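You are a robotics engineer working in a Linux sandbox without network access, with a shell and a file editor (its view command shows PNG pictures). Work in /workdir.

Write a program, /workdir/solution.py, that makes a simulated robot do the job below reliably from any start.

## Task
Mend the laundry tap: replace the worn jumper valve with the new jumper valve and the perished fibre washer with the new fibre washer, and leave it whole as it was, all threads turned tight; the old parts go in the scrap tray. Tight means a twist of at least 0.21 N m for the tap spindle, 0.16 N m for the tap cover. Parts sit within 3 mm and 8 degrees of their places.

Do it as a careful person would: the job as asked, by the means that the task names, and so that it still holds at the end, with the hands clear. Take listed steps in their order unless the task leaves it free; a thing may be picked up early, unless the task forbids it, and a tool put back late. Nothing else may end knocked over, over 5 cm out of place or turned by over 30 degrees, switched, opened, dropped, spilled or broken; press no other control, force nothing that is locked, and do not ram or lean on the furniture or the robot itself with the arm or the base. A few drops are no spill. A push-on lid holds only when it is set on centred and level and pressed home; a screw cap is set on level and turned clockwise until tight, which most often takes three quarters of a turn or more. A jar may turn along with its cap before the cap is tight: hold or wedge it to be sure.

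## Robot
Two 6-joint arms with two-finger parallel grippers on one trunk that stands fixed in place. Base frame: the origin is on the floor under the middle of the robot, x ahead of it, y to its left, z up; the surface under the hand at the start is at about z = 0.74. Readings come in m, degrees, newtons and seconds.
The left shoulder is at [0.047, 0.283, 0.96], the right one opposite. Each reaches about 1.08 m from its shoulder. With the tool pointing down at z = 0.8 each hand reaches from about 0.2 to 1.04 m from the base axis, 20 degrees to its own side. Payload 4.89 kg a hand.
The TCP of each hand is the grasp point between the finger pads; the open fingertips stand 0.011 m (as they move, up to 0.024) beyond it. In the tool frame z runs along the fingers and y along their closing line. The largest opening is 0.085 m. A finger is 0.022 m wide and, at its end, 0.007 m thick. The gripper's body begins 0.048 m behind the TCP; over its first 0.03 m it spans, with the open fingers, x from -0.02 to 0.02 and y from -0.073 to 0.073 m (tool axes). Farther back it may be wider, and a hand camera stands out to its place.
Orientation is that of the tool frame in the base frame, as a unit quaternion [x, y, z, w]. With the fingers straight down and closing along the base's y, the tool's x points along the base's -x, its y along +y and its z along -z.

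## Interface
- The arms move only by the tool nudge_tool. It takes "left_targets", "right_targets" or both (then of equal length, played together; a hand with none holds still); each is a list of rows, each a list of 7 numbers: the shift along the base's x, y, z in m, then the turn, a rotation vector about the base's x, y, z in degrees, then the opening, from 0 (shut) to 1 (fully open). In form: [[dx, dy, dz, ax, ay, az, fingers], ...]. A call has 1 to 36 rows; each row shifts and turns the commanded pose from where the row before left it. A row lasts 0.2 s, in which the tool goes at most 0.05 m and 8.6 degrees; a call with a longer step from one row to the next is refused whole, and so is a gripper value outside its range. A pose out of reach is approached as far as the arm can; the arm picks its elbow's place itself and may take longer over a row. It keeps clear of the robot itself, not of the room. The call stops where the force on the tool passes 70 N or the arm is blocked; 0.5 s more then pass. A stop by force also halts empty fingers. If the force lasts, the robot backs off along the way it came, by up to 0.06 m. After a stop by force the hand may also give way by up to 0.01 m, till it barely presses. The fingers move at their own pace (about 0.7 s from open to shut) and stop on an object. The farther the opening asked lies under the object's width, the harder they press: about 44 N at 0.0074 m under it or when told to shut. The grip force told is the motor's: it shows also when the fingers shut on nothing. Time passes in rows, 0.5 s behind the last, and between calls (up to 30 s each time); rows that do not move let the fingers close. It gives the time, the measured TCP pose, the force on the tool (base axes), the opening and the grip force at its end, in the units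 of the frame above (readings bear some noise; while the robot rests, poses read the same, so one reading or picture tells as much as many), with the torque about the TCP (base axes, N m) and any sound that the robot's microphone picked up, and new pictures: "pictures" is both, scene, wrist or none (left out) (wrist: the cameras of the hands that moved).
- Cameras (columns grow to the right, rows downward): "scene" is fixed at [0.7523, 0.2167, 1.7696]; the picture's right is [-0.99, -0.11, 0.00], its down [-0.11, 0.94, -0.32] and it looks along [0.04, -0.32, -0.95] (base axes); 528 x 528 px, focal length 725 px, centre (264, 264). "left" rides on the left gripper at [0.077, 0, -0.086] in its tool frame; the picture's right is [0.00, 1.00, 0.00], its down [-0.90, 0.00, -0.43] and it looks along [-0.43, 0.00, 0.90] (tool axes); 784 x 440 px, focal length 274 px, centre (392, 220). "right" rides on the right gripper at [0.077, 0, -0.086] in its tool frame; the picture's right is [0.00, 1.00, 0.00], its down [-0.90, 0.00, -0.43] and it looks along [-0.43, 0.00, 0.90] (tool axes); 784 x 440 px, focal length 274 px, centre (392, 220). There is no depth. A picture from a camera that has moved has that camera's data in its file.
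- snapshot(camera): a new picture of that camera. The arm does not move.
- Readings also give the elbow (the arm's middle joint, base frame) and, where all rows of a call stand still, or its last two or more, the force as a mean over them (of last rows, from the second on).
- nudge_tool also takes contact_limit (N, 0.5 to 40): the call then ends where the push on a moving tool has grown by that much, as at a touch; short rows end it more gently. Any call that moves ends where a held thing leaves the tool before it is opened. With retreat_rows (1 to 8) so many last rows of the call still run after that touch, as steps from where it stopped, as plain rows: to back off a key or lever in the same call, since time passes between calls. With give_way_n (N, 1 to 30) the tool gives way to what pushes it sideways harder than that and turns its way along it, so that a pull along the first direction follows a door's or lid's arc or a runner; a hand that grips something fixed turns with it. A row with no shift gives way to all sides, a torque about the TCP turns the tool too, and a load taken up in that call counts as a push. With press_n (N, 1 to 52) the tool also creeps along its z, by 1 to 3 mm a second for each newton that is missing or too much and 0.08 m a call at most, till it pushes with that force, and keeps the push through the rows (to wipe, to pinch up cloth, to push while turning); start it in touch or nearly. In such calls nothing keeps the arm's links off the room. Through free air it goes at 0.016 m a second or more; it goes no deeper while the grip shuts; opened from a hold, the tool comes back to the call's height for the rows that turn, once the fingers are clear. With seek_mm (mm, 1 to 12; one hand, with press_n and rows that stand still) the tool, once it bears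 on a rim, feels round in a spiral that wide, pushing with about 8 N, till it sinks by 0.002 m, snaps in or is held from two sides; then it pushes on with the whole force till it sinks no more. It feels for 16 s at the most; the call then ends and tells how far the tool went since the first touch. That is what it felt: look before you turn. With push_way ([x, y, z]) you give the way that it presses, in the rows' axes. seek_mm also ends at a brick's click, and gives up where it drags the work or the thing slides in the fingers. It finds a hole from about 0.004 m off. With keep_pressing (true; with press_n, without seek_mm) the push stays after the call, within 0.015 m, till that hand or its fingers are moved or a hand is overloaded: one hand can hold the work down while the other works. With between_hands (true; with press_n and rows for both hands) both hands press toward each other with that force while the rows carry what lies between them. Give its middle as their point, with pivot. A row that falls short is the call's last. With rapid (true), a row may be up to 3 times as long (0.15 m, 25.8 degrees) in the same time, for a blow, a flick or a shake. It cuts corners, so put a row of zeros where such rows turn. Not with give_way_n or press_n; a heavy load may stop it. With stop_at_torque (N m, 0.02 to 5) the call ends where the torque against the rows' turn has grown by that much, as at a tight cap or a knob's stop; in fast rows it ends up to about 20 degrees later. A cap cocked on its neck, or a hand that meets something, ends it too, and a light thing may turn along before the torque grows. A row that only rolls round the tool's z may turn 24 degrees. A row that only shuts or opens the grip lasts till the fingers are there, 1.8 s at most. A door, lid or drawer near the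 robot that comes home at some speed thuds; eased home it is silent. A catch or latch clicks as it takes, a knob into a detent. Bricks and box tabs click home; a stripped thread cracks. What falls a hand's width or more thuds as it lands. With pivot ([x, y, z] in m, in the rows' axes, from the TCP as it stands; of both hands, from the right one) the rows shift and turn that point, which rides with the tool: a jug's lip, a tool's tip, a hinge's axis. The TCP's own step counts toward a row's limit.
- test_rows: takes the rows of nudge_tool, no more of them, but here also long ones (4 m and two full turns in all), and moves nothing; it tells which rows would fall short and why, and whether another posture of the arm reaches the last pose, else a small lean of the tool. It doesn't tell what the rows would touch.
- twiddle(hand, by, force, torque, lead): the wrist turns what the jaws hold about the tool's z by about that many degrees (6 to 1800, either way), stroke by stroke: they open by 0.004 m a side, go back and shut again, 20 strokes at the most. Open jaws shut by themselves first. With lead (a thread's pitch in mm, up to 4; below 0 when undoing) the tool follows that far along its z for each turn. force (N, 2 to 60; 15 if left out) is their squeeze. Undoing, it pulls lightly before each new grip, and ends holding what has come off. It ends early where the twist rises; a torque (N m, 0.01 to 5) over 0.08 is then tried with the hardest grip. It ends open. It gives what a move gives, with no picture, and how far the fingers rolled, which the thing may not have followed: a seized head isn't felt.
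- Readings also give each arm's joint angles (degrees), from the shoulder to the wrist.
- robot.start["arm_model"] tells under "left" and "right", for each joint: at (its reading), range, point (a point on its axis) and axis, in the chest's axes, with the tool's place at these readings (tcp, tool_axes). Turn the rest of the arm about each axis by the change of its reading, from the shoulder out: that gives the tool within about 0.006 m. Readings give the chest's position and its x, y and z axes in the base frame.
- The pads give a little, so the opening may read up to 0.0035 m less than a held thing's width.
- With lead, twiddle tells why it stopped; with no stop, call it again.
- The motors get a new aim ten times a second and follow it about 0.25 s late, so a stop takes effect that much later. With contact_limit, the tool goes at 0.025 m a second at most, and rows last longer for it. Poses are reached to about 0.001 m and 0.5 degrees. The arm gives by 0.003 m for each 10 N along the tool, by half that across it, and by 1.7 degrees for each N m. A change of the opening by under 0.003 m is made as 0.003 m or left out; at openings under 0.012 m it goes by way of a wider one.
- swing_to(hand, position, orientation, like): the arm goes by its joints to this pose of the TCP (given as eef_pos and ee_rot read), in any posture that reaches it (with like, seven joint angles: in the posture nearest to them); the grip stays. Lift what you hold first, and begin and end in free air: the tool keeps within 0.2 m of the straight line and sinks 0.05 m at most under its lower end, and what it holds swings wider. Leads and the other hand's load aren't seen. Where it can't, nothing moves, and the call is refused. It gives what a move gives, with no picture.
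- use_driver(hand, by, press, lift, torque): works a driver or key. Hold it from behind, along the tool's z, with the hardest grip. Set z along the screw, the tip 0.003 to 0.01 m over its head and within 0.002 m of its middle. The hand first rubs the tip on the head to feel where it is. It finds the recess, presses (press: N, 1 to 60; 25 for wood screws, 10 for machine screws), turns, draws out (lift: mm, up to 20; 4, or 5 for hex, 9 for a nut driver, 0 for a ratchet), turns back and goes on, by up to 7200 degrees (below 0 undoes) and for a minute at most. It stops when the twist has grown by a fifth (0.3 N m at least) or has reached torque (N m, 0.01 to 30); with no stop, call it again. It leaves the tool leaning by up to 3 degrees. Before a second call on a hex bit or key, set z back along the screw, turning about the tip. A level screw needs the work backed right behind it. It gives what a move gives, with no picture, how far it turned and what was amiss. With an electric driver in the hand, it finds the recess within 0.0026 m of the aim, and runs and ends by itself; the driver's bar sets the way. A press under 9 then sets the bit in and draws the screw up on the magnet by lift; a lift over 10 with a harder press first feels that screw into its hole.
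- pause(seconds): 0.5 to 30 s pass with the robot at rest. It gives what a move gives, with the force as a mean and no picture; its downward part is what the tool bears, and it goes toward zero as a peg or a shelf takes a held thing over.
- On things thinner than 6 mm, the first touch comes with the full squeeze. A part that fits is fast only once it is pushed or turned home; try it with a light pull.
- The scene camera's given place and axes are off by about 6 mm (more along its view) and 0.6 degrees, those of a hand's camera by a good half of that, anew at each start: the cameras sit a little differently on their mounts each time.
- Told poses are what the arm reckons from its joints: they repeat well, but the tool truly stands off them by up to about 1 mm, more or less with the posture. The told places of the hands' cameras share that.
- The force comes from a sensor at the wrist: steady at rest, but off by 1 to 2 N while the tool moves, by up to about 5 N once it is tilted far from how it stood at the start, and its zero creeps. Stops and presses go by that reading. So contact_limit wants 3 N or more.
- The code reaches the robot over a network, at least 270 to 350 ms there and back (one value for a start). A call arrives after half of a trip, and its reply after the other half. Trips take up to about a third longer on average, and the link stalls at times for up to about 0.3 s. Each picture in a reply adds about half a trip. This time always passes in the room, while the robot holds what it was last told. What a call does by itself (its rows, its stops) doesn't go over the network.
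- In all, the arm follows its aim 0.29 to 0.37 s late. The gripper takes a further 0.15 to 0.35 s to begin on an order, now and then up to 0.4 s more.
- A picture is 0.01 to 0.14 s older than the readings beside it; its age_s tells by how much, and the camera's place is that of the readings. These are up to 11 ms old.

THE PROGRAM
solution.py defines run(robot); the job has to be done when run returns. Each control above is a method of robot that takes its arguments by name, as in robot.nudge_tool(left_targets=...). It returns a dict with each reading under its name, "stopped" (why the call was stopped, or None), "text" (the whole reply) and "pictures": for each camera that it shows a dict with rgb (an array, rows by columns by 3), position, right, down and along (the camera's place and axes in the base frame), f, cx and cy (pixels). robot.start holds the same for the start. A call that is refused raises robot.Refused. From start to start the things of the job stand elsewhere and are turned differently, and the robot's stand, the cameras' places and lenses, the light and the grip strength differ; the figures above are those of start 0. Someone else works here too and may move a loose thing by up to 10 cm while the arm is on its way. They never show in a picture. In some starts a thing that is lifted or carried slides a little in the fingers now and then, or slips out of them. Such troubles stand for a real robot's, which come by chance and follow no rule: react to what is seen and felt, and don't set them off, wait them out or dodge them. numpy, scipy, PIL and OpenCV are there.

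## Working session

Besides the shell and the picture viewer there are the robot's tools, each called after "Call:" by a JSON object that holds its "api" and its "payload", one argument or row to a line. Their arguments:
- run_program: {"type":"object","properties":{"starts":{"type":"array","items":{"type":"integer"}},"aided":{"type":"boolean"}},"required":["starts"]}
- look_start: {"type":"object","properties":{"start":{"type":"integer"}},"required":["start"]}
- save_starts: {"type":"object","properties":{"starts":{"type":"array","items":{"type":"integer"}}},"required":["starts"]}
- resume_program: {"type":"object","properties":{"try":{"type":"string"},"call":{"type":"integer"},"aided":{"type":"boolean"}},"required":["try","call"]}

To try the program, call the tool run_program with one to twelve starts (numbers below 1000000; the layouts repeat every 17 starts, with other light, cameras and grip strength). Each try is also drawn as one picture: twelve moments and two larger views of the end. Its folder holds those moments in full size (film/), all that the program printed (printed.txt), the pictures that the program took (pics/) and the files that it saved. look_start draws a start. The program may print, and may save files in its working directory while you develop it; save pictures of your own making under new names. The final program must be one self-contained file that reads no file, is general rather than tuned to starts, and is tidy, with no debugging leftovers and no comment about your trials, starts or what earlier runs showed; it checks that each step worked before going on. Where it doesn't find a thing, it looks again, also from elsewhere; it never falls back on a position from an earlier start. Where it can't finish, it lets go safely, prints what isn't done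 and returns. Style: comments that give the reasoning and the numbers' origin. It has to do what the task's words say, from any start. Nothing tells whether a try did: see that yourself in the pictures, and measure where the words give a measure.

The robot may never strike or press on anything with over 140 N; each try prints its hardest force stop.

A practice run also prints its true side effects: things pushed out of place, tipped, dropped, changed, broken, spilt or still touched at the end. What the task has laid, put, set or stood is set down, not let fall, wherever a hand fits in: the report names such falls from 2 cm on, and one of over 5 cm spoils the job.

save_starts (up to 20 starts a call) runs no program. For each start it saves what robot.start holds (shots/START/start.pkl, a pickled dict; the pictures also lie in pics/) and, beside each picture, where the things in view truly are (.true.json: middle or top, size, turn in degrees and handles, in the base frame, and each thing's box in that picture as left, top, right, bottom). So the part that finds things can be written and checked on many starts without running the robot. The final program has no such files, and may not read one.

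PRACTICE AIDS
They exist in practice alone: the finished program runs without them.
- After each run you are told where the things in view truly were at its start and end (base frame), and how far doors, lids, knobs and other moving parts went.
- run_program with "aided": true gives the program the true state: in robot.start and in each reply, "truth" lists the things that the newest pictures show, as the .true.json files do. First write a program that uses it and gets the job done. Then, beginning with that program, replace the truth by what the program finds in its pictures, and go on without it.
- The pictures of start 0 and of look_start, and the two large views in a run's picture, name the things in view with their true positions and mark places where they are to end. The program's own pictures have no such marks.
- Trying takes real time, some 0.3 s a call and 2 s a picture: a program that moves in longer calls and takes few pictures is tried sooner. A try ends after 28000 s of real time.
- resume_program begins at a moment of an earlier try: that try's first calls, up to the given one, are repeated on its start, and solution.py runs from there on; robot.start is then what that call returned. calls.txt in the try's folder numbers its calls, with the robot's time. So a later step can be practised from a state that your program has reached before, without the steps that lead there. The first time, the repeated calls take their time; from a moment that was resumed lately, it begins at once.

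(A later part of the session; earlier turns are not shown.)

```bash
cd /workdir; python3 -c "
import json,pickle,os
for i in sorted(int(x) for x in os.listdir('shots')):
    T={}
    for c in ['scene','right','left']:
        for t in json.load(open(f'shots/{i}/pics/000_{c}.true.json'))['things']: T.setdefault(t['name'],t)
    if i==14 or i==5: print([t for n,t in T.items() if n in ['tap leaflet', 'apricot towel', 'tap body', 'tap board', 'towel basket']])
    if i<17: continue
    print(i,i%17,end=' ')
    for n in ['tap button','jumper valve','scrap tray']:
        t=T.get(n)
        if t: print('  ',n,t['centre'],t['yaw'],t['tilt'],end='')
    print()
"
```

```text
[{'name': 'tap leaflet', 'centre': [0.825, -0.443, 0.873], 'size': [0.42, 0.193, 0.265], 'yaw': 176.0, 'tilt': 0, 'foot_top_z': [0.74, 1.005], 'box': [0, 164, 203, 458]}, {'name': 'tap body', 'centre': [0.839, -0.118, 0.79], 'size': [0.188, 0.11, 0.083], 'yaw': 180.0, 'tilt': 0, 'foot_top_z': [0.749, 0.832], 'box': [212, 356, 309, 441]}]
[{'name': 'tap leaflet', 'centre': [0.756, -0.473, 0.873], 'size': [0.42, 0.193, 0.265], 'yaw': -175.0, 'tilt': 0, 'foot_top_z': [0.74, 1.005], 'box': [261, 0, 528, 278]}, {'name': 'apricot towel', 'centre': [0.364, -0.12, 0.759], 'corners': [[0.454, -0.034, 0.747], [0.271, -0.038, 0.747], [0.271, -0.222, 0.762], [0.456, -0.222, 0.747]], 'top_z': 0.792, 'own_corners': [[0.454, -0.034, 0.747], [0.271, -0.038, 0.747], [0.283, -0.215, 0.792], [0.456, -0.222, 0.747]], 'lies_open': 0.3, 'box': [365, 393, 528, 528]}, {'name': 'tap body', 'centre': [0.839, -0.118, 0.79], 'size': [0.188, 0.11, 0.083], 'yaw': 180.0, 'tilt': 0, 'foot_top_z': [0.749, 0.832], 'box': [167, 231, 278, 340]}, {'name': 'tap board', 'centre': [0.82, -0.143, 0.753], 'size': [0.64, 0.28, 0.027], 'yaw': 180.0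, 'tilt': 0, 'foot_top_z': [0.74, 0.767], 'box': [40, 105, 438, 479]}, {'name': 'towel basket', 'centre': [0.365, -0.128, 0.757], 'size': [0.2, 0.2, 0.035], 'yaw': -180.0, 'tilt': 0, 'foot_top_z': [0.74, 0.775], 'box': [360, 389, 528, 528]}]
17 0    tap button [0.82, -0.068, 0.891] -180.0 0   jumper valve [0.699, -0.196, 0.767] -31.0 0   scrap tray [0.593, -0.2, 0.76] 76.0 0
18 1    tap button [0.82, -0.118, 0.891] -180.0 0   jumper valve [0.605, -0.036, 0.767] -142.0 0   scrap tray [0.563, -0.214, 0.76] 98.0 0
19 2    tap button [0.82, -0.168, 0.891] -180.0 0   jumper valve [0.76, -0.265, 0.767] -115.0 0   scrap tray [0.559, -0.225, 0.76] 163.0 0
26 9    tap button [0.82, -0.168, 0.891] -180.0 0   jumper valve [0.688, -0.369, 0.746] -163.0 101
32 15    tap button [0.82, -0.168, 0.891] -180.0 0   jumper valve [0.481, -0.162, 0.757] 99.0 54   scrap tray [0.592, -0.3, 0.76] 89.0 0
43 9    tap button [0.82, -0.168, 0.891] -180.0 0   jumper valve [0.688, -0.369, 0.746] -163.0 101   scrap tray [0.558, -0.248, 0.76] 180.0 0
49 15    tap button [0.82, -0.168, 0.891] -180.0 0   jumper valve [0.481, -0.162, 0.757] 99.0 54   scrap tray [0.592, -0.3, 0.76] 89.0 0
60 9    tap button [0.82, -0.168, 0.891] -180.0 0   jumper valve [0.688, -0.369, 0.746] -163.0 101   scrap tray [0.558, -0.248, 0.76] 180.0 0
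66 15    tap button [0.82, -0.168, 0.891] -180.0 0   jumper valve [0.481, -0.162, 0.757] 99.0 54   scrap tray [0.592, -0.3, 0.76] 89.0 0
1009 6    tap button [0.82, -0.168, 0.891] -180.0 0   jumper valve [0.845, -0.26, 0.767] -13.0 0   scrap tray [0.603, -0.268, 0.76] 31.0 0
1015 12    tap button [0.82, -0.118, 0.891] -180.0 0   jumper valve [0.758, -0.198, 0.767] -165.0 0   scrap tray [0.572, -0.183, 0.76] -169.0 0
5000 2    tap button [0.82, -0.168, 0.891] -180.0 0   jumper valve [0.76, -0.265, 0.767] -115.0 0   scrap tray [0.559, -0.225, 0.76] 163.0 0
5001 3    tap button [0.82, -0.118, 0.891] -180.0 0   jumper valve [0.65, -0.15, 0.767] -98.0 0   scrap tray [0.558, -0.198, 0.76] 180.0 0
5002 4    tap button [0.82, -0.168, 0.891] -180.0 0   jumper valve [0.842, -0.261, 0.767] 52.0 0   scrap tray [0.699, -0.306, 0.76] 92.0 0
123456 2    tap button [0.82, -0.168, 0.891] -180.0 0   jumper valve [0.76, -0.265, 0.767] -115.0 0   scrap tray [0.559, -0.225, 0.76] 163.0 0
```

```bash
mkdir -p /workdir/dev; cd /workdir; cat > dev/base.py <<'EOF'
import numpy as np, cv2
from scipy.spatial.transform import Rotation as Rot
DOWN = Rot.from_quat([0,1,0,0])
def down(yaw=0.0): return Rot.from_euler('z',yaw,degrees=True)*DOWN
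class Arm:
    def __init__(s, robot, side):
        s.robot=robot; s.side=side; s.r=robot.start; s.grip=min(1.0,s.r[side+'_opening']/0.085)
    def __getitem__(s,k): return s.r[s.side+'_'+k]
    @property
    def p(s): return np.array(s['eef_pos'])
    @property
    def R(s): return Rot.from_quat(s['ee_rot'])
    def rows(s, rows, **kw):
        rows=[[float(x) for x in r] for r in rows]
        s.r=s.robot.nudge_tool(**{s.side+'_targets':rows},**kw); s.grip=rows[-1][6]; return s.r
    def log(s,tag=''):
        print(tag,'t=%.1f'%s.r['time_s'],'p',s['eef_pos'],'rv',np.round((s.R*DOWN.inv()).as_rotvec(degrees=True),1),'F',s['force'],'T',s['wrist_torque'],'open',s['opening'],'gf',s['grasp_force'],'j6',s['joint angles'][-1],'stop',s.r['stopped'])
    def move(s,p=None,R=None,grip=None,step=0.04,turn=8.0,**kw):
        d=np.zeros(3) if p is None else np.array(p)-s.p
        a=np.zeros(3) if R is None else (R*s.R.inv()).as_rotvec(degrees=True)
        g=s.grip if grip is None else grip
        n=int(max(1,np.ceil(np.linalg.norm(d)/step),np.ceil(np.linalg.norm(a)/turn)))
        rows=[[*(d/n),*(a/n),g]]*n
        while rows:
            s.rows(rows[:36],**kw); rows=rows[36:]
            if s.r['stopped']: break
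        return s.r
    def snap(s,cam=None):
        return s.robot.snapshot(camera=cam or s.side)['pictures'][cam or s.side]
CAMP=np.array([0.077,0,-0.086]); CAMD=np.array([-0.432,0,0.902])
def view_pose(target, dist, R):
    return np.array(target)-R.apply(CAMD)*dist-R.apply(CAMP)
def truth(r):
    t=r['truth']
    if isinstance(t,dict): t=t.get('things',t)
    return {x['name']:x for x in t}
EOF
cat > dev/e1.py <<'EOF'
def run(robot):
    import os,sys
    print(os.getcwd(), os.path.exists('/workdir/dev/base.py'))
    T=truth(robot.start); print(robot.start['truth'])
    tap=np.array(T['tap button']['centre'])
    L=Arm(robot,'left'); Rr=Arm(robot,'right')
    # leaflet
    R=Rot.from_euler('x',-35,degrees=True)*down(-90)
    L.move([0.78,0.0,1.1],R); L.log()
    for tgt,d in [([0.82,-0.40,0.90],0.30),([0.91,-0.41,0.93],0.19),([0.73,-0.41,0.93],0.19)]:
        L.move(view_pose(tgt,d,R),R); L.log(); L.snap()
    L.move([0.7,0.05,1.1],down(-90))
    for yaw,tilt,d in [(-90,0,0.2),(-90,30,0.18),(-90,50,0.18)]:
        R=down(yaw)*Rot.from_euler('y',-tilt,degrees=True)
        L.move(view_pose(tap-[0,0,0.04],d,R),R); L.log(); L.snap()
    print(L.r['text'])
EOF
cat dev/base.py dev/e1.py > solution.py
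```

```text
(no output)
```

Call:
{"api": "run_program", "payload": {
  "starts": [3],
  "aided": true
}}

```text
start 3: the program ran to its end; ended at 19 s after 14 calls; force stops 0; side effects: none; picture: runs/004_start3/film.png
truly, at the start (base frame, m): jumper valve middle [0.65, -0.15, 0.767], turned -98.0 degrees; fibre washer middle [0.555, -0.068, 0.76], turned -180.0 degrees; cross handle middle [0.82, -0.118, 0.875], turned -180.0 degrees; tap spindle middle [0.82, -0.118, 0.858], turned -180.0 degrees; tap cover middle [0.82, -0.118, 0.838], turned 180.0 degrees; tap button middle [0.82, -0.118, 0.891], turned -180.0 degrees; tap scrap top [0.558, -0.198, 0.753], turned 180.0 degrees; tap leaflet middle [0.728, -0.429, 0.873], turned 177.0 degrees; scrap tray middle [0.558, -0.198, 0.76], turned 180.0 degrees
truly, at the end (base frame, m): jumper valve middle [0.65, -0.15, 0.767], turned -98.0 degrees; fibre washer middle [0.555, -0.068, 0.76], turned -180.0 degrees; cross handle middle [0.82, -0.118, 0.875], turned -180.0 degrees; tap spindle middle [0.82, -0.118, 0.858], turned -180.0 degrees; tap cover middle [0.82, -0.118, 0.838], turned 180.0 degrees; tap button middle [0.82, -0.118, 0.891], turned -180.0 degrees; tap scrap top [0.558, -0.198, 0.753], turned 180.0 degrees; tap body middle [0.839, -0.118, 0.79], turned 180.0 degrees; tap board middle [0.82, -0.143, 0.753], turned 180.0 degrees; scrap tray middle [0.558, -0.198, 0.76], turned 180.0 degrees; tap leaflet middle [0.728, -0.429, 0.873], turned 177.0 degrees
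[0.029, 0.033, 0.068], 'yaw': -180.0, 'tilt': 0, 'foot_top_z': [0.824, 0.892]}, {'name': 'tap cover', 'centre': [0.82, -0.118, 0.838], 'size': [0.052, 0.052, 0.046], 'yaw': 180.0, 'tilt': 0, 'foot_top_z': [0.815, 0.861]}, {'name': 'tap button', 'centre': [0.82, -0.118, 0.891], 'size': [0.018, 0.018, 0.012], 'yaw': -180.0, 'tilt': 0, 'foot_top_z': [0.885, 0.897]}, {'name': 'tap scrap', 'top': [0.558, -0.198, 0.753], 'size': [0.084, 0.114], 'yaw': 180.0}, {'name': 'tap leaflet', 'centre': [0.728, -0.429, 0.873], 'size': [0.42, 0.193, 0.265], 'yaw': 177.0, 'tilt': 0, 'foot_top_z': [0.74, 1.005]}, {'name': 'scrap tray', 'centre': [0.558, -0.198, 0.76], 'size': [0.09, 0.12, 0.022], 'yaw': 180.0, 'tilt': 0, 'foot_top_z': [0.749, 0.771]}]
 t=3.3 p [0.7798, -0.0001, 1.0999] rv [-27.4 -27.6 -87.2] F [-0.4, -0.9, -1.3] T [-0.05, -0.05, 0.01] open 0.0852 gf 0.1 j6 -76.5 stop None
 t=5.5 p [0.8091, -0.1892, 1.0396] rv [-27.3 -27.4 -86.9] F [-0.6, -0.9, -1.4] T [-0.02, -0.08, 0.04] open 0.0852 gf 0.0 j6 -62.1 stop None
 t=7.1 p [0.8095, -0.1909, 1.0386] rv [-27.3 -27.7 -86.5] F [-0.6, -0.4, -0.9] T [-0.03, -0.09, 0.05] open 0.0852 gf 0.1 j6 -61.4 stop None
 t=9.0 p [0.7877, -0.2309, 1.0278] rv [-27.3 -27.8 -86.4] F [-0.6, -0.3, -1.4] T [-0.08, -0.07, 0.03] open 0.0852 gf 0.0 j6 -58.0 stop None
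 t=14.7 p [0.7957, -0.0777, 0.9741] rv [  0.3  -0.4 -90. ] F [0.2, 0.2, -0.3] T [-0.01, 0.04, 0.02] open 0.0852 gf 0.0 j6 -64.6 stop None
 t=16.9 p [0.8202, -0.0791, 0.9166] rv [-23.8 -23.5 -87.8] F [-0.2, -0.4, -0.7] T [-0.01, -0.01, -0.01] open 0.0852 gf 0.0 j6 -70.2 stop None
 t=18.9 p [0.8201, -0.0594, 0.9001] rv [-38.7 -39.  -83.7] F [-1.1, -1.2, -1.6] T [-0.12, -0.12, 0.12] open 0.0852 gf 0.0 j6 -71.9 stop None
time_s: 18.9
left_eef_pos: [0.8201, -0.0594, 0.9001]
left_ee_rot: [0.641, 0.642, -0.296, 0.299]
left_force: [-1.1, -1.2, -1.6]
left_wrist_torque: [-0.12, -0.12, 0.12]
left_opening: 0.0852
left_grasp_force: 0.0
left_joint angles: [11.7, 55.8, 0.0, 59.5, 129.1, 41.6, -71.9]
left_elbow: [0.403, 0.3419, 1.199]
right_eef_pos: [0.5357, -0.4237, 1.0987]
right_ee_rot: [0.0, 1.0, -0.001, 0.0]
right_force: [-0.1, 0.2, 0.2]
right_wrist_torque: [-0.02, 0.0, 0.0]
right_opening: 0.0852
right_grasp_force: 0.0
right_joint angles: [-16.8, -4.5, 0.0, 100.8, 96.3, 90.1, -16.8]
right_elbow: [0.0302, -0.4042, 1.3839]
left joints allow a turn about the tool's z of: [100.0, -240.0]
chest position: [0.0001, 0.0, 0.9599]
chest axes: [[1.0, 0.0001, 0.0], [-0.0001, 1.0, 0.0], [0.0, 0.0, 1.0]]
```

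```bash
cd /workdir; head -c 300 runs/004_start3/printed.txt; echo; ls runs/004_start3 runs/004_start3/pics; cat runs/004_start3/calls.txt
cat > dev/mont.py <<'EOF'
import sys
from PIL import Image
# usage: mont.py out cols scale [crop x0,y0,x1,y1] files...
out=sys.argv[1]; cols=int(sys.argv[2]); sc=float(sys.argv[3]); a=sys.argv[4:]
crop=None
if ',' in a[0]: crop=tuple(map(int,a[0].split(','))); a=a[1:]
ims=[Image.open(f).convert('RGB') for f in a]
if crop: ims=[i.crop(crop) for i in ims]
ims=[i.resize((int(i.width*sc),int(i.height*sc)),Image.LANCZOS) for i in ims]
w=max(i.width for i in ims);h=max(i.height for i in ims)
W=Image.new('RGB',(w*cols,h*((len(ims)+cols-1)//cols)))
for k,i in enumerate(ims): W.paste(i,((k%cols)*w,(k//cols)*h))
W.save(out)
EOF
python3 dev/mont.py /tmp/a.png 2 1 runs/004_start3/pics/00[1-9]*left.png runs/004_start3/pics/01*left.png
```

```text
/workdir/runs/004_start3 True
[{'name': 'jumper valve', 'centre': [0.65, -0.15, 0.767], 'size': [0.018, 0.018, 0.036], 'yaw': -98.0, 'tilt': 0, 'foot_top_z': [0.749, 0.785]}, {'name': 'fibre washer', 'centre': [0.555, -0.068, 0.76], 'size': [0.038, 0.038, 0.003], 'yaw': -180.0, 'tilt': 0, 'foot_top_
runs/004_start3:
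calls.txt
film
film.png
pics
printed.txt
solution.py

runs/004_start3/pics:
000_left.json
000_left.png
000_right.json
000_right.png
000_scene.json
000_scene.png
004_left.json
004_left.png
006_left.json
006_left.png
008_left.json
008_left.png
012_left.json
012_left.png
014_left.json
014_left.png
017_left.json
017_left.png
1 3.3 s nudge_tool
2 5.5 s nudge_tool
3 5.8 s snapshot
4 7.1 s nudge_tool
5 7.4 s snapshot
6 9.0 s nudge_tool
7 9.3 s snapshot
8 12.3 s nudge_tool
9 14.7 s nudge_tool
10 15.0 s snapshot
11 16.9 s nudge_tool
12 17.2 s snapshot
13 18.9 s nudge_tool
14 19.1 s snapshot
```

View /tmp/a.png

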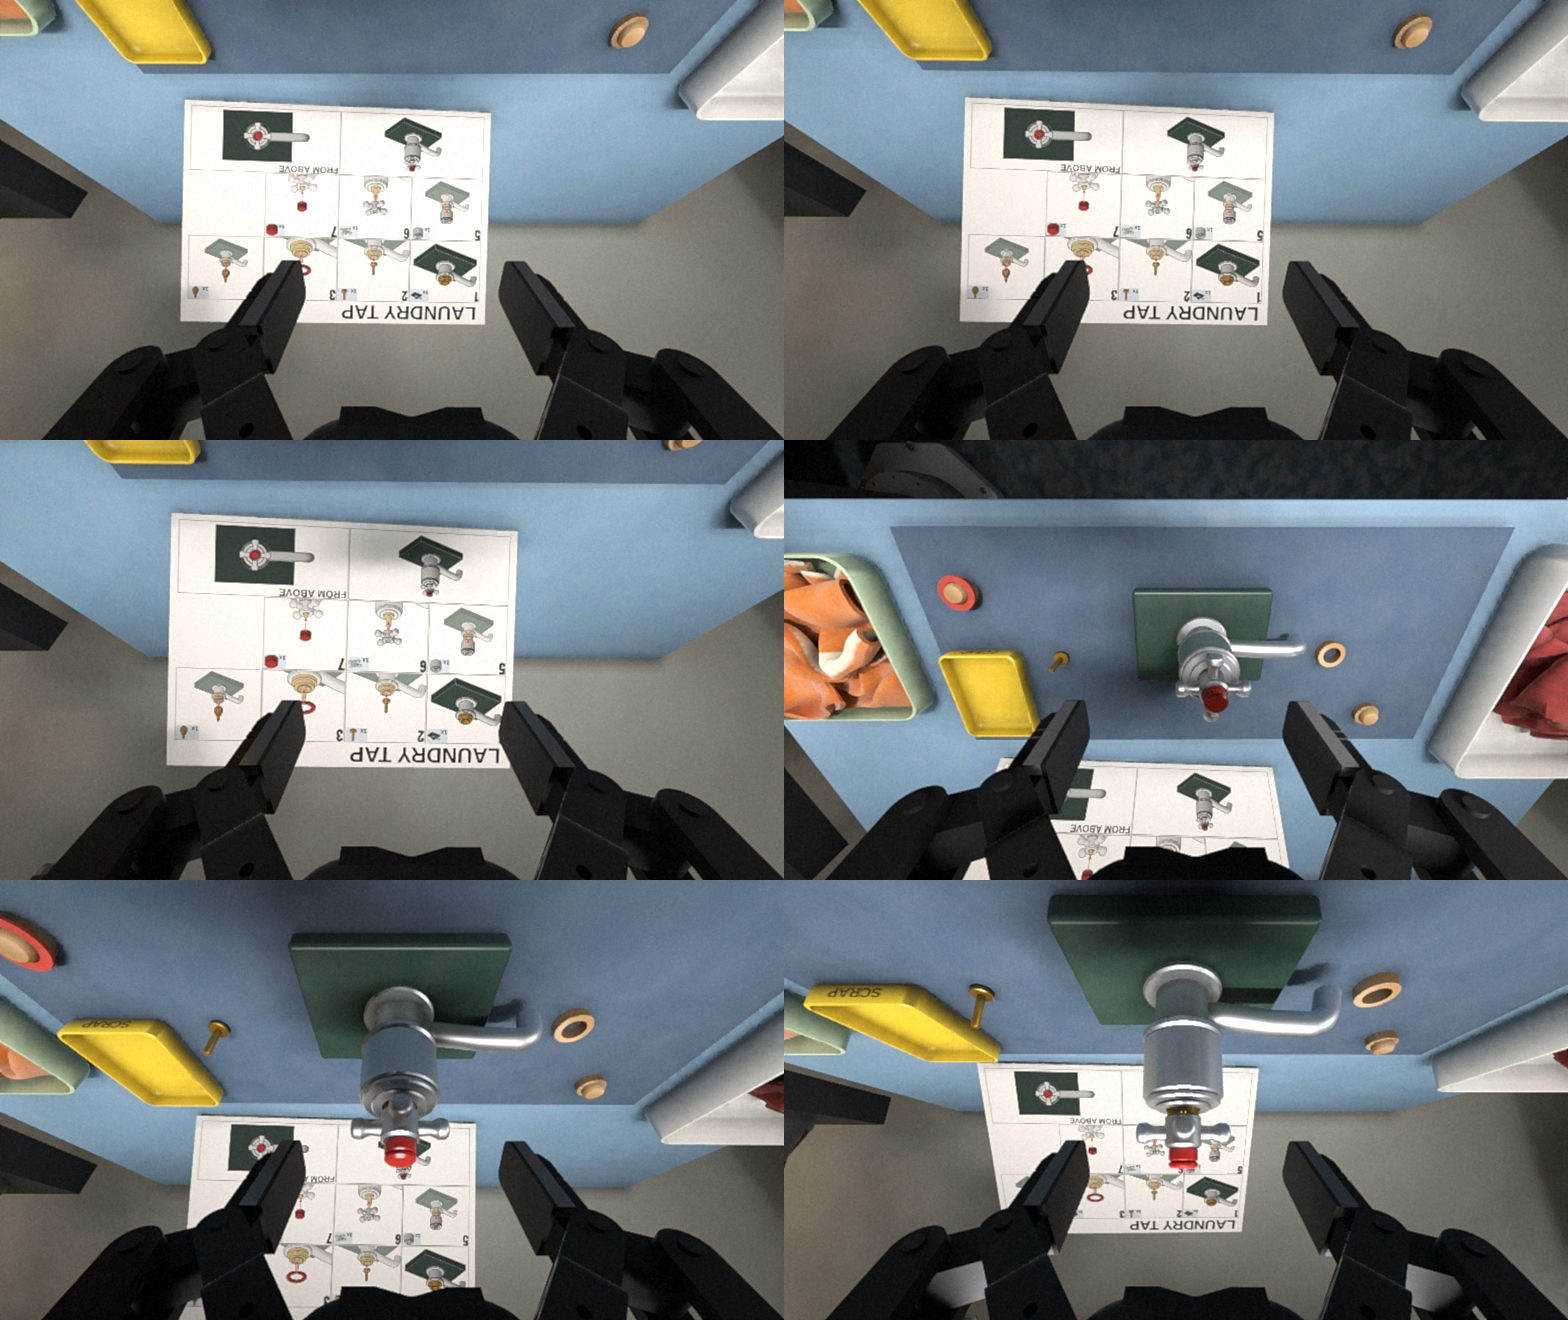

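```bash
cd /workdir; python3 -c "
from PIL import Image
a=Image.open('runs/004_start3/pics/008_left.png').crop((160,60,530,340)).rotate(180).resize((1110,840),Image.LANCZOS)
b=Image.open('runs/004_start3/pics/017_left.png').crop((330,70,470,310)).rotate(180).resize((490,840),Image.LANCZOS)
W=Image.new('RGB',(1600,840));W.paste(a,(0,0));W.paste(b,(1110,0));W.save('/tmp/a.png')"
```

```text
(no output)
```

View /tmp/a.png

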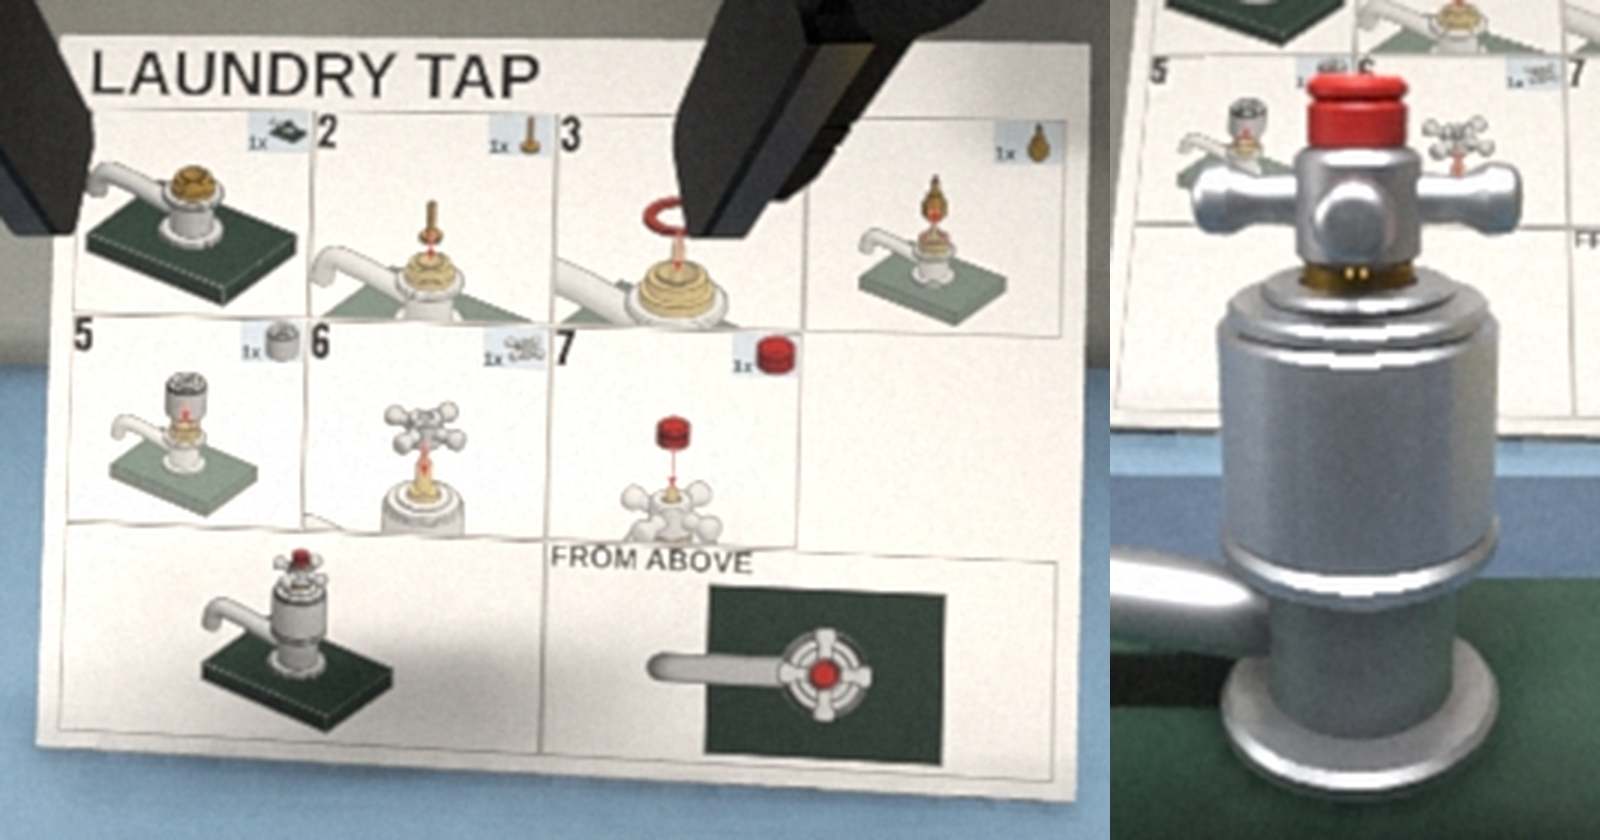

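```bash
cd /workdir; cat >> dev/base.py <<'EOF'
def op(w): return max(0.0,min(1.0,w/0.085))
def show(r,names=None):
    for n,t in truth(r).items():
        if names is None or n in names: print('   ',n,t.get('centre'),t.get('size'),t.get('yaw'),t.get('tilt'),t.get('foot_top_z'))
def grip(A,w,n=1):
    return A.rows([[0,0,0,0,0,0,op(w)]]*n)
EOF
cat > dev/e2.py <<'EOF'
def run(robot):
    tap=np.array([0.82,-0.118,0.0])
    A=Arm(robot,'right')
    A.move([A.p[0],A.p[1],1.08]); A.log()
    A.move([0.65,-0.15,1.05],down(0)); A.log()
    A.move(tap+[0,0,0.96],down(0),grip=op(0.04)); A.log()
    A.move(tap+[0,0,0.93],down(0),pictures='wrist'); A.log()
    for w in [0.085,0.06,0.04,0.02,0.0]:
        grip(A,w); A.log('w%g'%w); A.snap()
    grip(A,0.03)
    A.move(tap+[0,0,0.909],down(0),contact_limit=5,pictures='wrist'); A.log()
    grip(A,0.0); A.log('grip'); A.snap()
    for i in range(10):
        A.rows([[0,0,0.002,0,0,0,0]]); A.log('pull')
    A.move(tap+[0,0,0.95],down(0),pictures='both'); A.log(); show(A.r)
EOF
cat dev/base.py dev/e2.py > solution.py
```

```text
(no output)
```

Call:
{"api": "run_program", "payload": {
  "starts": [3],
  "aided": true
}}

```text
start 3: the program ran to its end; ended at 38 s after 29 calls; force stops 0; side effects: tap button is still touched; picture: runs/005_start3/film.png
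truly, at the start (base frame, m): jumper valve middle [0.65, -0.15, 0.767], turned -98.0 degrees; fibre washer middle [0.555, -0.068, 0.76], turned -180.0 degrees; cross handle middle [0.82, -0.118, 0.875], turned -180.0 degrees; tap spindle middle [0.82, -0.118, 0.858], turned -180.0 degrees; tap cover middle [0.82, -0.118, 0.838], turned 180.0 degrees; tap button middle [0.82, -0.118, 0.891], turned -180.0 degrees; tap scrap top [0.558, -0.198, 0.753], turned 180.0 degrees; tap leaflet middle [0.728, -0.429, 0.873], turned 177.0 degrees; scrap tray middle [0.558, -0.198, 0.76], turned 180.0 degrees
truly, at the end (base frame, m): jumper valve middle [0.65, -0.15, 0.767], turned -98.0 degrees; fibre washer middle [0.555, -0.068, 0.76], turned 180.0 degrees; cross handle middle [0.82, -0.118, 0.875], turned -180.0 degrees; tap spindle middle [0.82, -0.118, 0.858], turned -180.0 degrees; tap cover middle [0.82, -0.118, 0.838], turned 180.0 degrees; tap button middle [0.819, -0.118, 0.932], turned -180.0 degrees; tap scrap top [0.558, -0.198, 0.753], turned 180.0 degrees; tap body middle [0.839, -0.118, 0.79], turned 180.0 degrees; tap board middle [0.82, -0.143, 0.753], turned 180.0 degrees; scrap tray middle [0.558, -0.198, 0.76], turned 180.0 degrees; tap leaflet middle [0.728, -0.429, 0.873], turned 177.0 degrees
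24.2 p [0.8196, -0.1182, 0.909] rv [ 0.2 -0.1  0. ] F [0.1, -0.5, 0.7] T [0.04, 0.04, 0.0] open 0.018 gf 38.3 j6 12.2 stop None
pull t=25.8 p [0.8197, -0.1182, 0.909] rv [ 0.2 -0.1  0. ] F [0.5, -0.2, -3.6] T [0.03, 0.03, 0.02] open 0.018 gf 38.4 j6 12.2 stop None
pull t=26.9 p [0.8197, -0.1182, 0.909] rv [0.2 0.  0. ] F [-0.1, 0.1, -9.8] T [0.0, 0.02, 0.01] open 0.018 gf 39.0 j6 12.2 stop None
pull t=28.0 p [0.8197, -0.1182, 0.9091] rv [0.2 0.  0. ] F [-0.8, 0.1, -15.9] T [0.02, 0.02, 0.02] open 0.018 gf 38.5 j6 12.2 stop None
pull t=29.1 p [0.8199, -0.1181, 0.9171] rv [ 0.2 -0.1  0. ] F [-0.3, -0.1, -0.1] T [0.01, -0.02, -0.03] open 0.018 gf 38.4 j6 12.1 stop None
pull t=30.3 p [0.82, -0.1184, 0.9188] rv [ 0.2 -0.1  0. ] F [0.3, 0.0, -0.3] T [0.01, 0.04, -0.01] open 0.018 gf 38.7 j6 12.1 stop None
pull t=31.4 p [0.82, -0.1184, 0.9208] rv [ 0.2 -0.1  0. ] F [0.3, 0.2, -0.3] T [-0.04, 0.05, 0.0] open 0.018 gf 38.5 j6 12.2 stop None
pull t=32.6 p [0.8199, -0.1182, 0.9229] rv [ 0.2 -0.1  0. ] F [0.0, 0.1, -0.5] T [0.01, 0.01, -0.04] open 0.018 gf 38.8 j6 12.1 stop None
pull t=33.7 p [0.8201, -0.1183, 0.9249] rv [ 0.2 -0.1  0. ] F [0.0, 0.1, -0.5] T [0.0, -0.01, -0.02] open 0.018 gf 38.6 j6 12.1 stop None
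pull t=34.8 p [0.8201, -0.1182, 0.9268] rv [ 0.2 -0.1  0. ] F [0.4, 0.0, -0.5] T [0.0, 0.08, -0.02] open 0.018 gf 38.4 j6 12.1 stop None
pull t=36.0 p [0.82, -0.1182, 0.9288] rv [ 0.2 -0.1  0. ] F [0.0, -0.1, -0.5] T [0.03, 0.02, -0.01] open 0.018 gf 38.7 j6 12.1 stop None
 t=37.1 p [0.8191, -0.1183, 0.9501] rv [ 0.2 -0.1  0. ] F [0.0, -0.1, -0.4] T [0.01, 0.01, -0.02] open 0.018 gf 38.9 j6 12.2 stop None
    jumper valve [0.65, -0.15, 0.767] [0.018, 0.018, 0.036] -98.0 0 [0.749, 0.785]
    fibre washer [0.555, -0.068, 0.76] [0.038, 0.038, 0.003] 180.0 0 [0.759, 0.762]
    cross handle [0.82, -0.118, 0.875] [0.058, 0.058, 0.02] -180.0 0 [0.865, 0.885]
    tap spindle [0.82, -0.118, 0.858] [0.029, 0.033, 0.068] -180.0 0 [0.824, 0.892]
    tap cover [0.82, -0.118, 0.838] [0.052, 0.052, 0.046] 180.0 0 [0.815, 0.861]
    tap button [0.819, -0.118, 0.932] [0.018, 0.018, 0.012] -180.0 0 [0.926, 0.938]
    tap scrap None [0.084, 0.114] 180.0 None None
    tap body [0.839, -0.118, 0.79] [0.188, 0.11, 0.083] 180.0 0 [0.749, 0.832]
    tap board [0.82, -0.143, 0.753] [0.64, 0.28, 0.027] 180.0 0 [0.74, 0.767]
    scrap tray [0.558, -0.198, 0.76] [0.09, 0.12, 0.022] 180.0 0 [0.749, 0.771]
    tap leaflet [0.728, -0.429, 0.873] [0.42, 0.193, 0.265] 177.0 0 [0.74, 1.005]
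```

```bash
cd /workdir; head -14 runs/005_start3/printed.txt; ls runs/005_start3/pics | grep png | tr '\n' ' '; cat runs/005_start3/calls.txt | tr '\n' ';'; python3 dev/mont.py /tmp/a.png 3 1.6 232,120,552,440 $(ls runs/005_start3/pics/*right.png | tail -n +2)
```

```text
 t=1.0 p [0.5351, -0.4239, 1.0799] rv [-0.1  0.1  0. ] F [0.2, 0.1, 0.5] T [-0.01, 0.04, 0.0] open 0.0852 gf 0.1 j6 -16.8 stop None
 t=4.4 p [0.6503, -0.1513, 1.0505] rv [-0.1  0.   0. ] F [0.2, -0.3, 0.2] T [0.04, 0.05, -0.03] open 0.0852 gf 0.0 j6 12.5 stop None
 t=6.3 p [0.8199, -0.1176, 0.9594] rv [0.2 0.2 0. ] F [-0.2, 0.0, 0.1] T [-0.01, -0.03, 0.01] open 0.0404 gf 0.0 j6 12.2 stop None
 t=7.4 p [0.82, -0.1178, 0.9307] rv [-0.3 -0.1  0. ] F [-0.1, 0.1, 0.0] T [0.01, -0.01, 0.0] open 0.0404 gf 0.1 j6 12.3 stop None
w0.085 t=10.3 p [0.8206, -0.1171, 0.9302] rv [-0.3 -0.1  0. ] F [-0.3, -0.4, 0.2] T [0.07, -0.06, 0.0] open 0.0848 gf 0.1 j6 12.4 stop None
w0.06 t=12.4 p [0.8207, -0.1171, 0.9301] rv [-0.3 -0.1  0. ] F [-0.4, -0.3, 0.2] T [0.06, -0.06, 0.0] open 0.06 gf 0.1 j6 12.4 stop None
w0.04 t=14.4 p [0.8207, -0.1171, 0.9302] rv [-0.3 -0.1  0. ] F [0.0, -0.2, 0.3] T [0.05, -0.01, 0.0] open 0.04 gf 0.0 j6 12.4 stop None
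w0.02 t=16.4 p [0.8207, -0.1171, 0.9302] rv [-0.3 -0.1  0. ] F [-0.4, -0.3, 0.4] T [0.05, -0.07, 0.0] open 0.02 gf 0.1 j6 12.4 stop None
w0 t=18.4 p [0.8207, -0.1171, 0.9302] rv [-0.3 -0.1  0. ] F [-0.4, -0.2, 0.4] T [0.04, -0.07, 0.0] open 0.0 gf 31.5 j6 12.4 stop None
 t=22.3 p [0.8196, -0.1182, 0.9088] rv [ 0.2 -0.1  0. ] F [0.1, 0.0, 0.5] T [-0.02, 0.04, 0.01] open 0.03 gf 0.0 j6 12.2 stop None
grip t=24.2 p [0.8196, -0.1182, 0.909] rv [ 0.2 -0.1  0. ] F [0.1, -0.5, 0.7] T [0.04, 0.04, 0.0] open 0.018 gf 38.3 j6 12.2 stop None
pull t=25.8 p [0.8197, -0.1182, 0.909] rv [ 0.2 -0.1  0. ] F [0.5, -0.2, -3.6] T [0.03, 0.03, 0.02] open 0.018 gf 38.4 j6 12.2 stop None
pull t=26.9 p [0.8197, -0.1182, 0.909] rv [0.2 0.  0. ] F [-0.1, 0.1, -9.8] T [0.0, 0.02, 0.01] open 0.018 gf 39.0 j6 12.2 stop None
pull t=28.0 p [0.8197, -0.1182, 0.9091] rv [0.2 0.  0. ] F [-0.8, 0.1, -15.9] T [0.02, 0.02, 0.02] open 0.018 gf 38.5 j6 12.2 stop None
000_left.png 000_right.png 000_scene.png 005_right.png 007_right.png 010_right.png 012_right.png 014_right.png 017_right.png 019_right.png 022_right.png 035_right.png 035_scene.png 1 1.0 s nudge_tool;2 4.4 s nudge_tool;3 6.3 s nudge_tool;4 7.4 s nudge_tool;5 10.3 s nudge_tool;6 10.7 s snapshot;7 12.4 s nudge_tool;8 12.7 s snapshot;9 14.4 s nudge_tool;10 14.7 s snapshot;11 16.4 s nudge_tool;12 16.7 s snapshot;13 18.4 s nudge_tool;14 18.7 s snapshot;15 20.6 s nudge_tool;16 22.3 s nudge_tool;17 24.2 s nudge_tool;18 24.5 s snapshot;19 25.8 s nudge_tool;20 26.9 s nudge_tool;21 28.0 s nudge_tool;22 29.1 s nudge_tool;23 30.3 s nudge_tool;24 31.4 s nudge_tool;25 32.6 s nudge_tool;26 33.7 s nudge_tool;27 34.8 s nudge_tool;28 36.0 s nudge_tool;29 37.1 s nudge_tool;
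```

View /tmp/a.png

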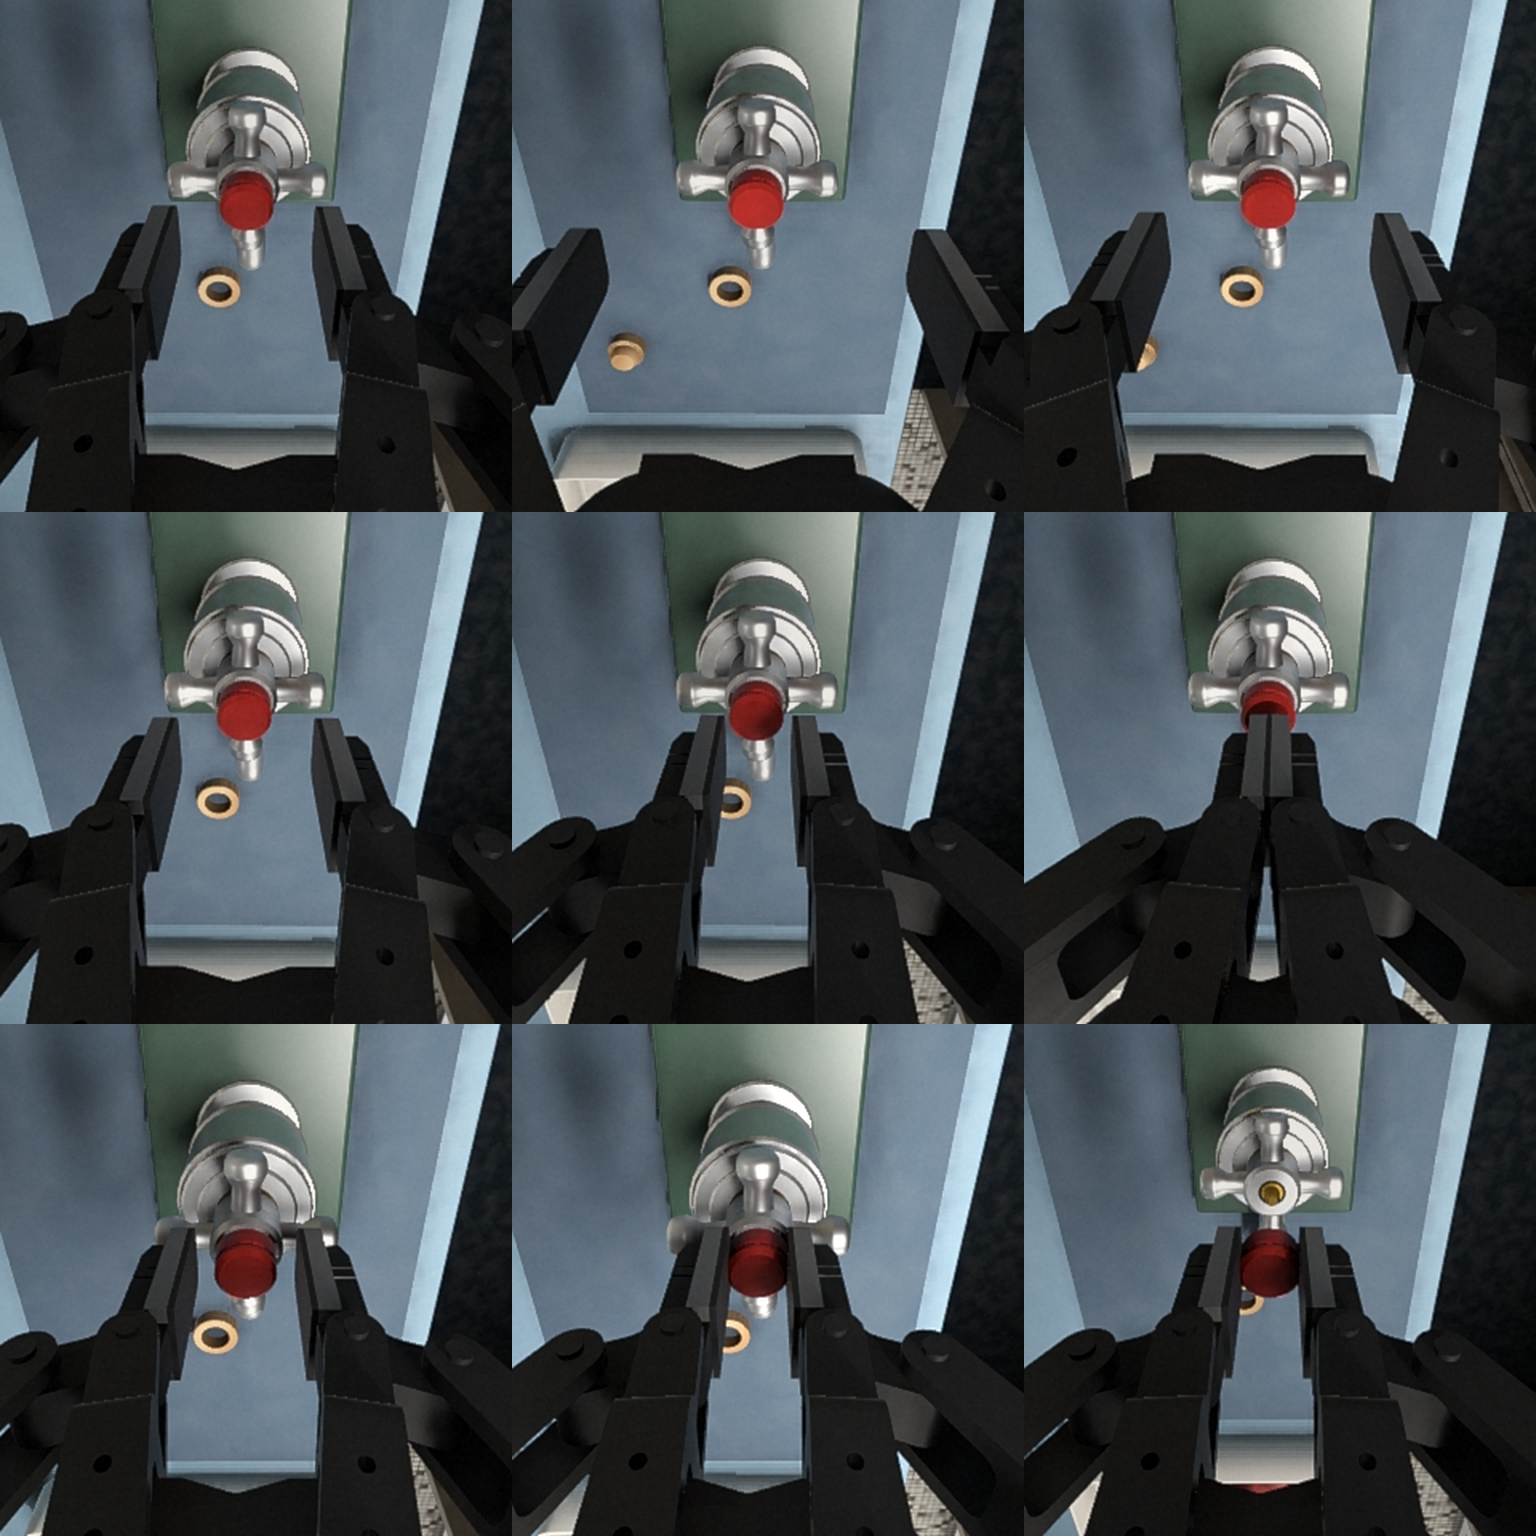

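```bash
cd /workdir; cat >> dev/base.py <<'EOF'
def go(A,p,R=None,**kw):
    R=R or A.R
    A.move(p,R,**{k:v for k,v in kw.items() if k!='pictures'})
    if not A.r['stopped']: A.move(p,R,**({'pictures':kw['pictures']} if 'pictures' in kw else {}))
def lower(A,z,lim=4,step=0.003):
    A.move([A.p[0],A.p[1],z],None,step=step,contact_limit=lim); A.log('lower')
def up(A,z,**kw): A.move([A.p[0],A.p[1],z],**kw)
EOF
cat > dev/e3.py <<'EOF'
def run(robot):
    tap=np.array([0.82,-0.118,0.0])
    A=Arm(robot,'right'); A.grip=0
    go(A,[0.70,-0.04,0.95],down(0)); go(A,[0.70,-0.04,0.79],down(0)); lower(A,0.76); print(A.r['text'][:400])
    grip(A,0.03); A.log(); up(A,0.82,pictures='wrist'); show(A.r,['tap button'])
    up(A,0.95)
    go(A,tap+[0,0,0.93],down(0),grip=op(0.075),pictures='wrist')
    go(A,tap+[0,0,0.885],down(0)); A.log()
    grip(A,0); A.log('grip handle'); A.snap()
    for i in range(8):
        A.rows([[0,0,0.002,0,0,0,0]]); A.log('pull')
    go(A,tap+[0,0,0.94],down(0),pictures='wrist'); show(A.r,['cross handle'])
    go(A,[0.70,-0.24,0.94],down(0)); go(A,[0.70,-0.24,0.79],down(0)); lower(A,0.75)
    grip(A,0.075); A.log(); up(A,0.82,pictures='wrist'); show(A.r,['cross handle'])
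    up(A,0.95)
    go(A,tap+[0,0,0.92],down(0),grip=op(0.075),pictures='wrist')
    R=down(0)*Rot.from_euler('y',-35,degrees=True)
    go(A,view_pose(tap+[0,0,0.875],0.13,R),R,pictures='wrist')
    go(A,tap+[0,0,0.93],down(0))
    go(A,tap+[0,0,0.85],down(0),pictures='wrist'); A.log()
    grip(A,0); A.log('grip cover'); print(A.r['text'])
    for i in range(12):
        A.rows([[0,0,0,0,0,2 if i<6 else 8,0]]); A.log('turn')
    A.rows([[0,0,0,0,0,0,0]],pictures='wrist');show(A.r,['tap cover'])
EOF
cat dev/base.py dev/e3.py > solution.py
```

```text
(no output)
```

Call:
{"api": "resume_program", "payload": {
  "try": "005_start3",
  "call": 29,
  "aided": true
}}

```text
start 3: the program ran to its end; ended at 114 s after 54 calls; force stops 0; side effects: tap cover is still touched; picture: runs/006_start3/film.png
truly, at the start (base frame, m): jumper valve middle [0.65, -0.15, 0.767], turned -98.0 degrees; fibre washer middle [0.555, -0.068, 0.76], turned -180.0 degrees; cross handle middle [0.82, -0.118, 0.875], turned -180.0 degrees; tap spindle middle [0.82, -0.118, 0.858], turned -180.0 degrees; tap cover middle [0.82, -0.118, 0.838], turned 180.0 degrees; tap button middle [0.82, -0.118, 0.891], turned -180.0 degrees; tap scrap top [0.558, -0.198, 0.753], turned 180.0 degrees; tap leaflet middle [0.728, -0.429, 0.873], turned 177.0 degrees; scrap tray middle [0.558, -0.198, 0.76], turned 180.0 degrees
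truly, at the end (base frame, m): jumper valve middle [0.65, -0.15, 0.767], turned -98.0 degrees; fibre washer middle [0.555, -0.068, 0.76], turned -180.0 degrees; cross handle middle [0.699, -0.24, 0.759], turned 180.0 degrees; tap spindle middle [0.82, -0.118, 0.858], turned -180.0 degrees; tap cover middle [0.82, -0.118, 0.838], turned -120.0 degrees; tap button middle [0.701, -0.039, 0.755], turned -180.0 degrees; tap scrap top [0.558, -0.198, 0.753], turned -180.0 degrees; tap body middle [0.839, -0.118, 0.79], turned -180.0 degrees; tap board middle [0.82, -0.143, 0.753], turned -180.0 degrees; scrap tray middle [0.558, -0.198, 0.76], turned -180.0 degrees; tap leaflet middle [0.728, -0.429, 0.873], turned 177.0 degrees
001, -0.001]
left_force: [-0.4, -0.2, -0.1]
left_mean force: [-0.11, -0.58, -0.34]
left_wrist_torque: [0.04, -0.06, -0.01]
left_opening: 0.0852
left_grasp_force: 0.0
left_joint angles: [13.6, 4.5, 0.0, 93.4, 97.8, 89.9, 13.6]
left_elbow: [0.0898, 0.4051, 1.384]
right_eef_pos: [0.8203, -0.118, 0.8495]
right_ee_rot: [0.0, 1.0, -0.001, -0.003]
right_force: [0.2, 0.1, 0.2]
right_mean force: [0.1, -0.15, 0.11]
right_wrist_torque: [-0.03, 0.01, 0.0]
right_opening: 0.052
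right_grasp_force: 38.8
right_joint angles: [12.2, 52.6, 0.0, 56.2, 108.4, 90.1, 12.3]
right_elbow: [0.3881, -0.3421, 1.2179]
right joints allow a turn about the tool's z of: [160.0, -180.0]
chest position: [0.0001, 0.0, 0.9599]
chest axes: [[1.0, 0.0, 0.0], [0.0, 1.0, 0.0], [0.0, 0.0, 1.0]]
turn t=99.7 p [0.8203, -0.118, 0.8495] rv [-0.1  0.3  1.3] F [-0.1, 0.4, -0.1] T [-0.03, 0.0, -0.31] open 0.052 gf 38.9 j6 11.1 stop None
turn t=100.8 p [0.8203, -0.118, 0.8495] rv [-0.1  0.2  3.3] F [0.1, 0.1, 0.1] T [0.03, 0.03, -0.31] open 0.052 gf 38.4 j6 8.9 stop None
turn t=102.0 p [0.8203, -0.1179, 0.8495] rv [-0.1  0.3  5.4] F [0.4, 0.1, 0.1] T [0.01, 0.08, -0.31] open 0.052 gf 39.0 j6 6.9 stop None
turn t=103.2 p [0.8203, -0.1179, 0.8495] rv [-0.1  0.3  7.3] F [0.1, 0.0, 0.1] T [0.05, 0.01, -0.29] open 0.052 gf 38.8 j6 4.9 stop None
turn t=104.3 p [0.8203, -0.1179, 0.8495] rv [-0.1  0.3  9.3] F [0.0, 0.3, 0.1] T [0.0, 0.04, -0.29] open 0.052 gf 38.9 j6 3.0 stop None
turn t=105.4 p [0.8203, -0.1179, 0.8496] rv [-0.1  0.3 11.4] F [0.0, 0.3, 0.2] T [-0.01, 0.0, -0.24] open 0.052 gf 38.9 j6 0.9 stop None
turn t=106.5 p [0.8203, -0.1178, 0.8496] rv [-0.1  0.3 19.7] F [-0.1, 0.0, 0.2] T [0.06, 0.0, -0.16] open 0.052 gf 38.3 j6 -7.5 stop None
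turn t=107.7 p [0.8202, -0.1177, 0.8496] rv [-0.2  0.3 27.8] F [0.2, 0.2, -0.3] T [0.0, 0.04, -0.05] open 0.052 gf 38.4 j6 -15.5 stop None
turn t=108.8 p [0.8201, -0.1177, 0.8497] rv [-0.1  0.1 35.6] F [0.8, 0.2, -0.1] T [0.09, 0.21, -0.05] open 0.052 gf 38.4 j6 -23.3 stop None
turn t=110.0 p [0.8201, -0.1176, 0.8497] rv [-0.2  0.1 43.8] F [-0.1, 0.3, 0.3] T [0.02, 0.01, -0.03] open 0.052 gf 38.2 j6 -31.5 stop None
turn t=111.0 p [0.82, -0.1176, 0.8497] rv [-0.2  0.1 51.7] F [-0.3, 0.1, 0.1] T [-0.01, -0.01, -0.04] open 0.052 gf 39.0 j6 -39.4 stop None
turn t=112.2 p [0.8199, -0.1175, 0.8498] rv [-0.2  0.1 59.7] F [0.4, 0.2, 0.0] T [0.0, 0.08, -0.04] open 0.052 gf 38.8 j6 -47.5 stop None
    tap cover [0.82, -0.118, 0.838] [0.052, 0.052, 0.046] -120.0 0 [0.815, 0.861]
```

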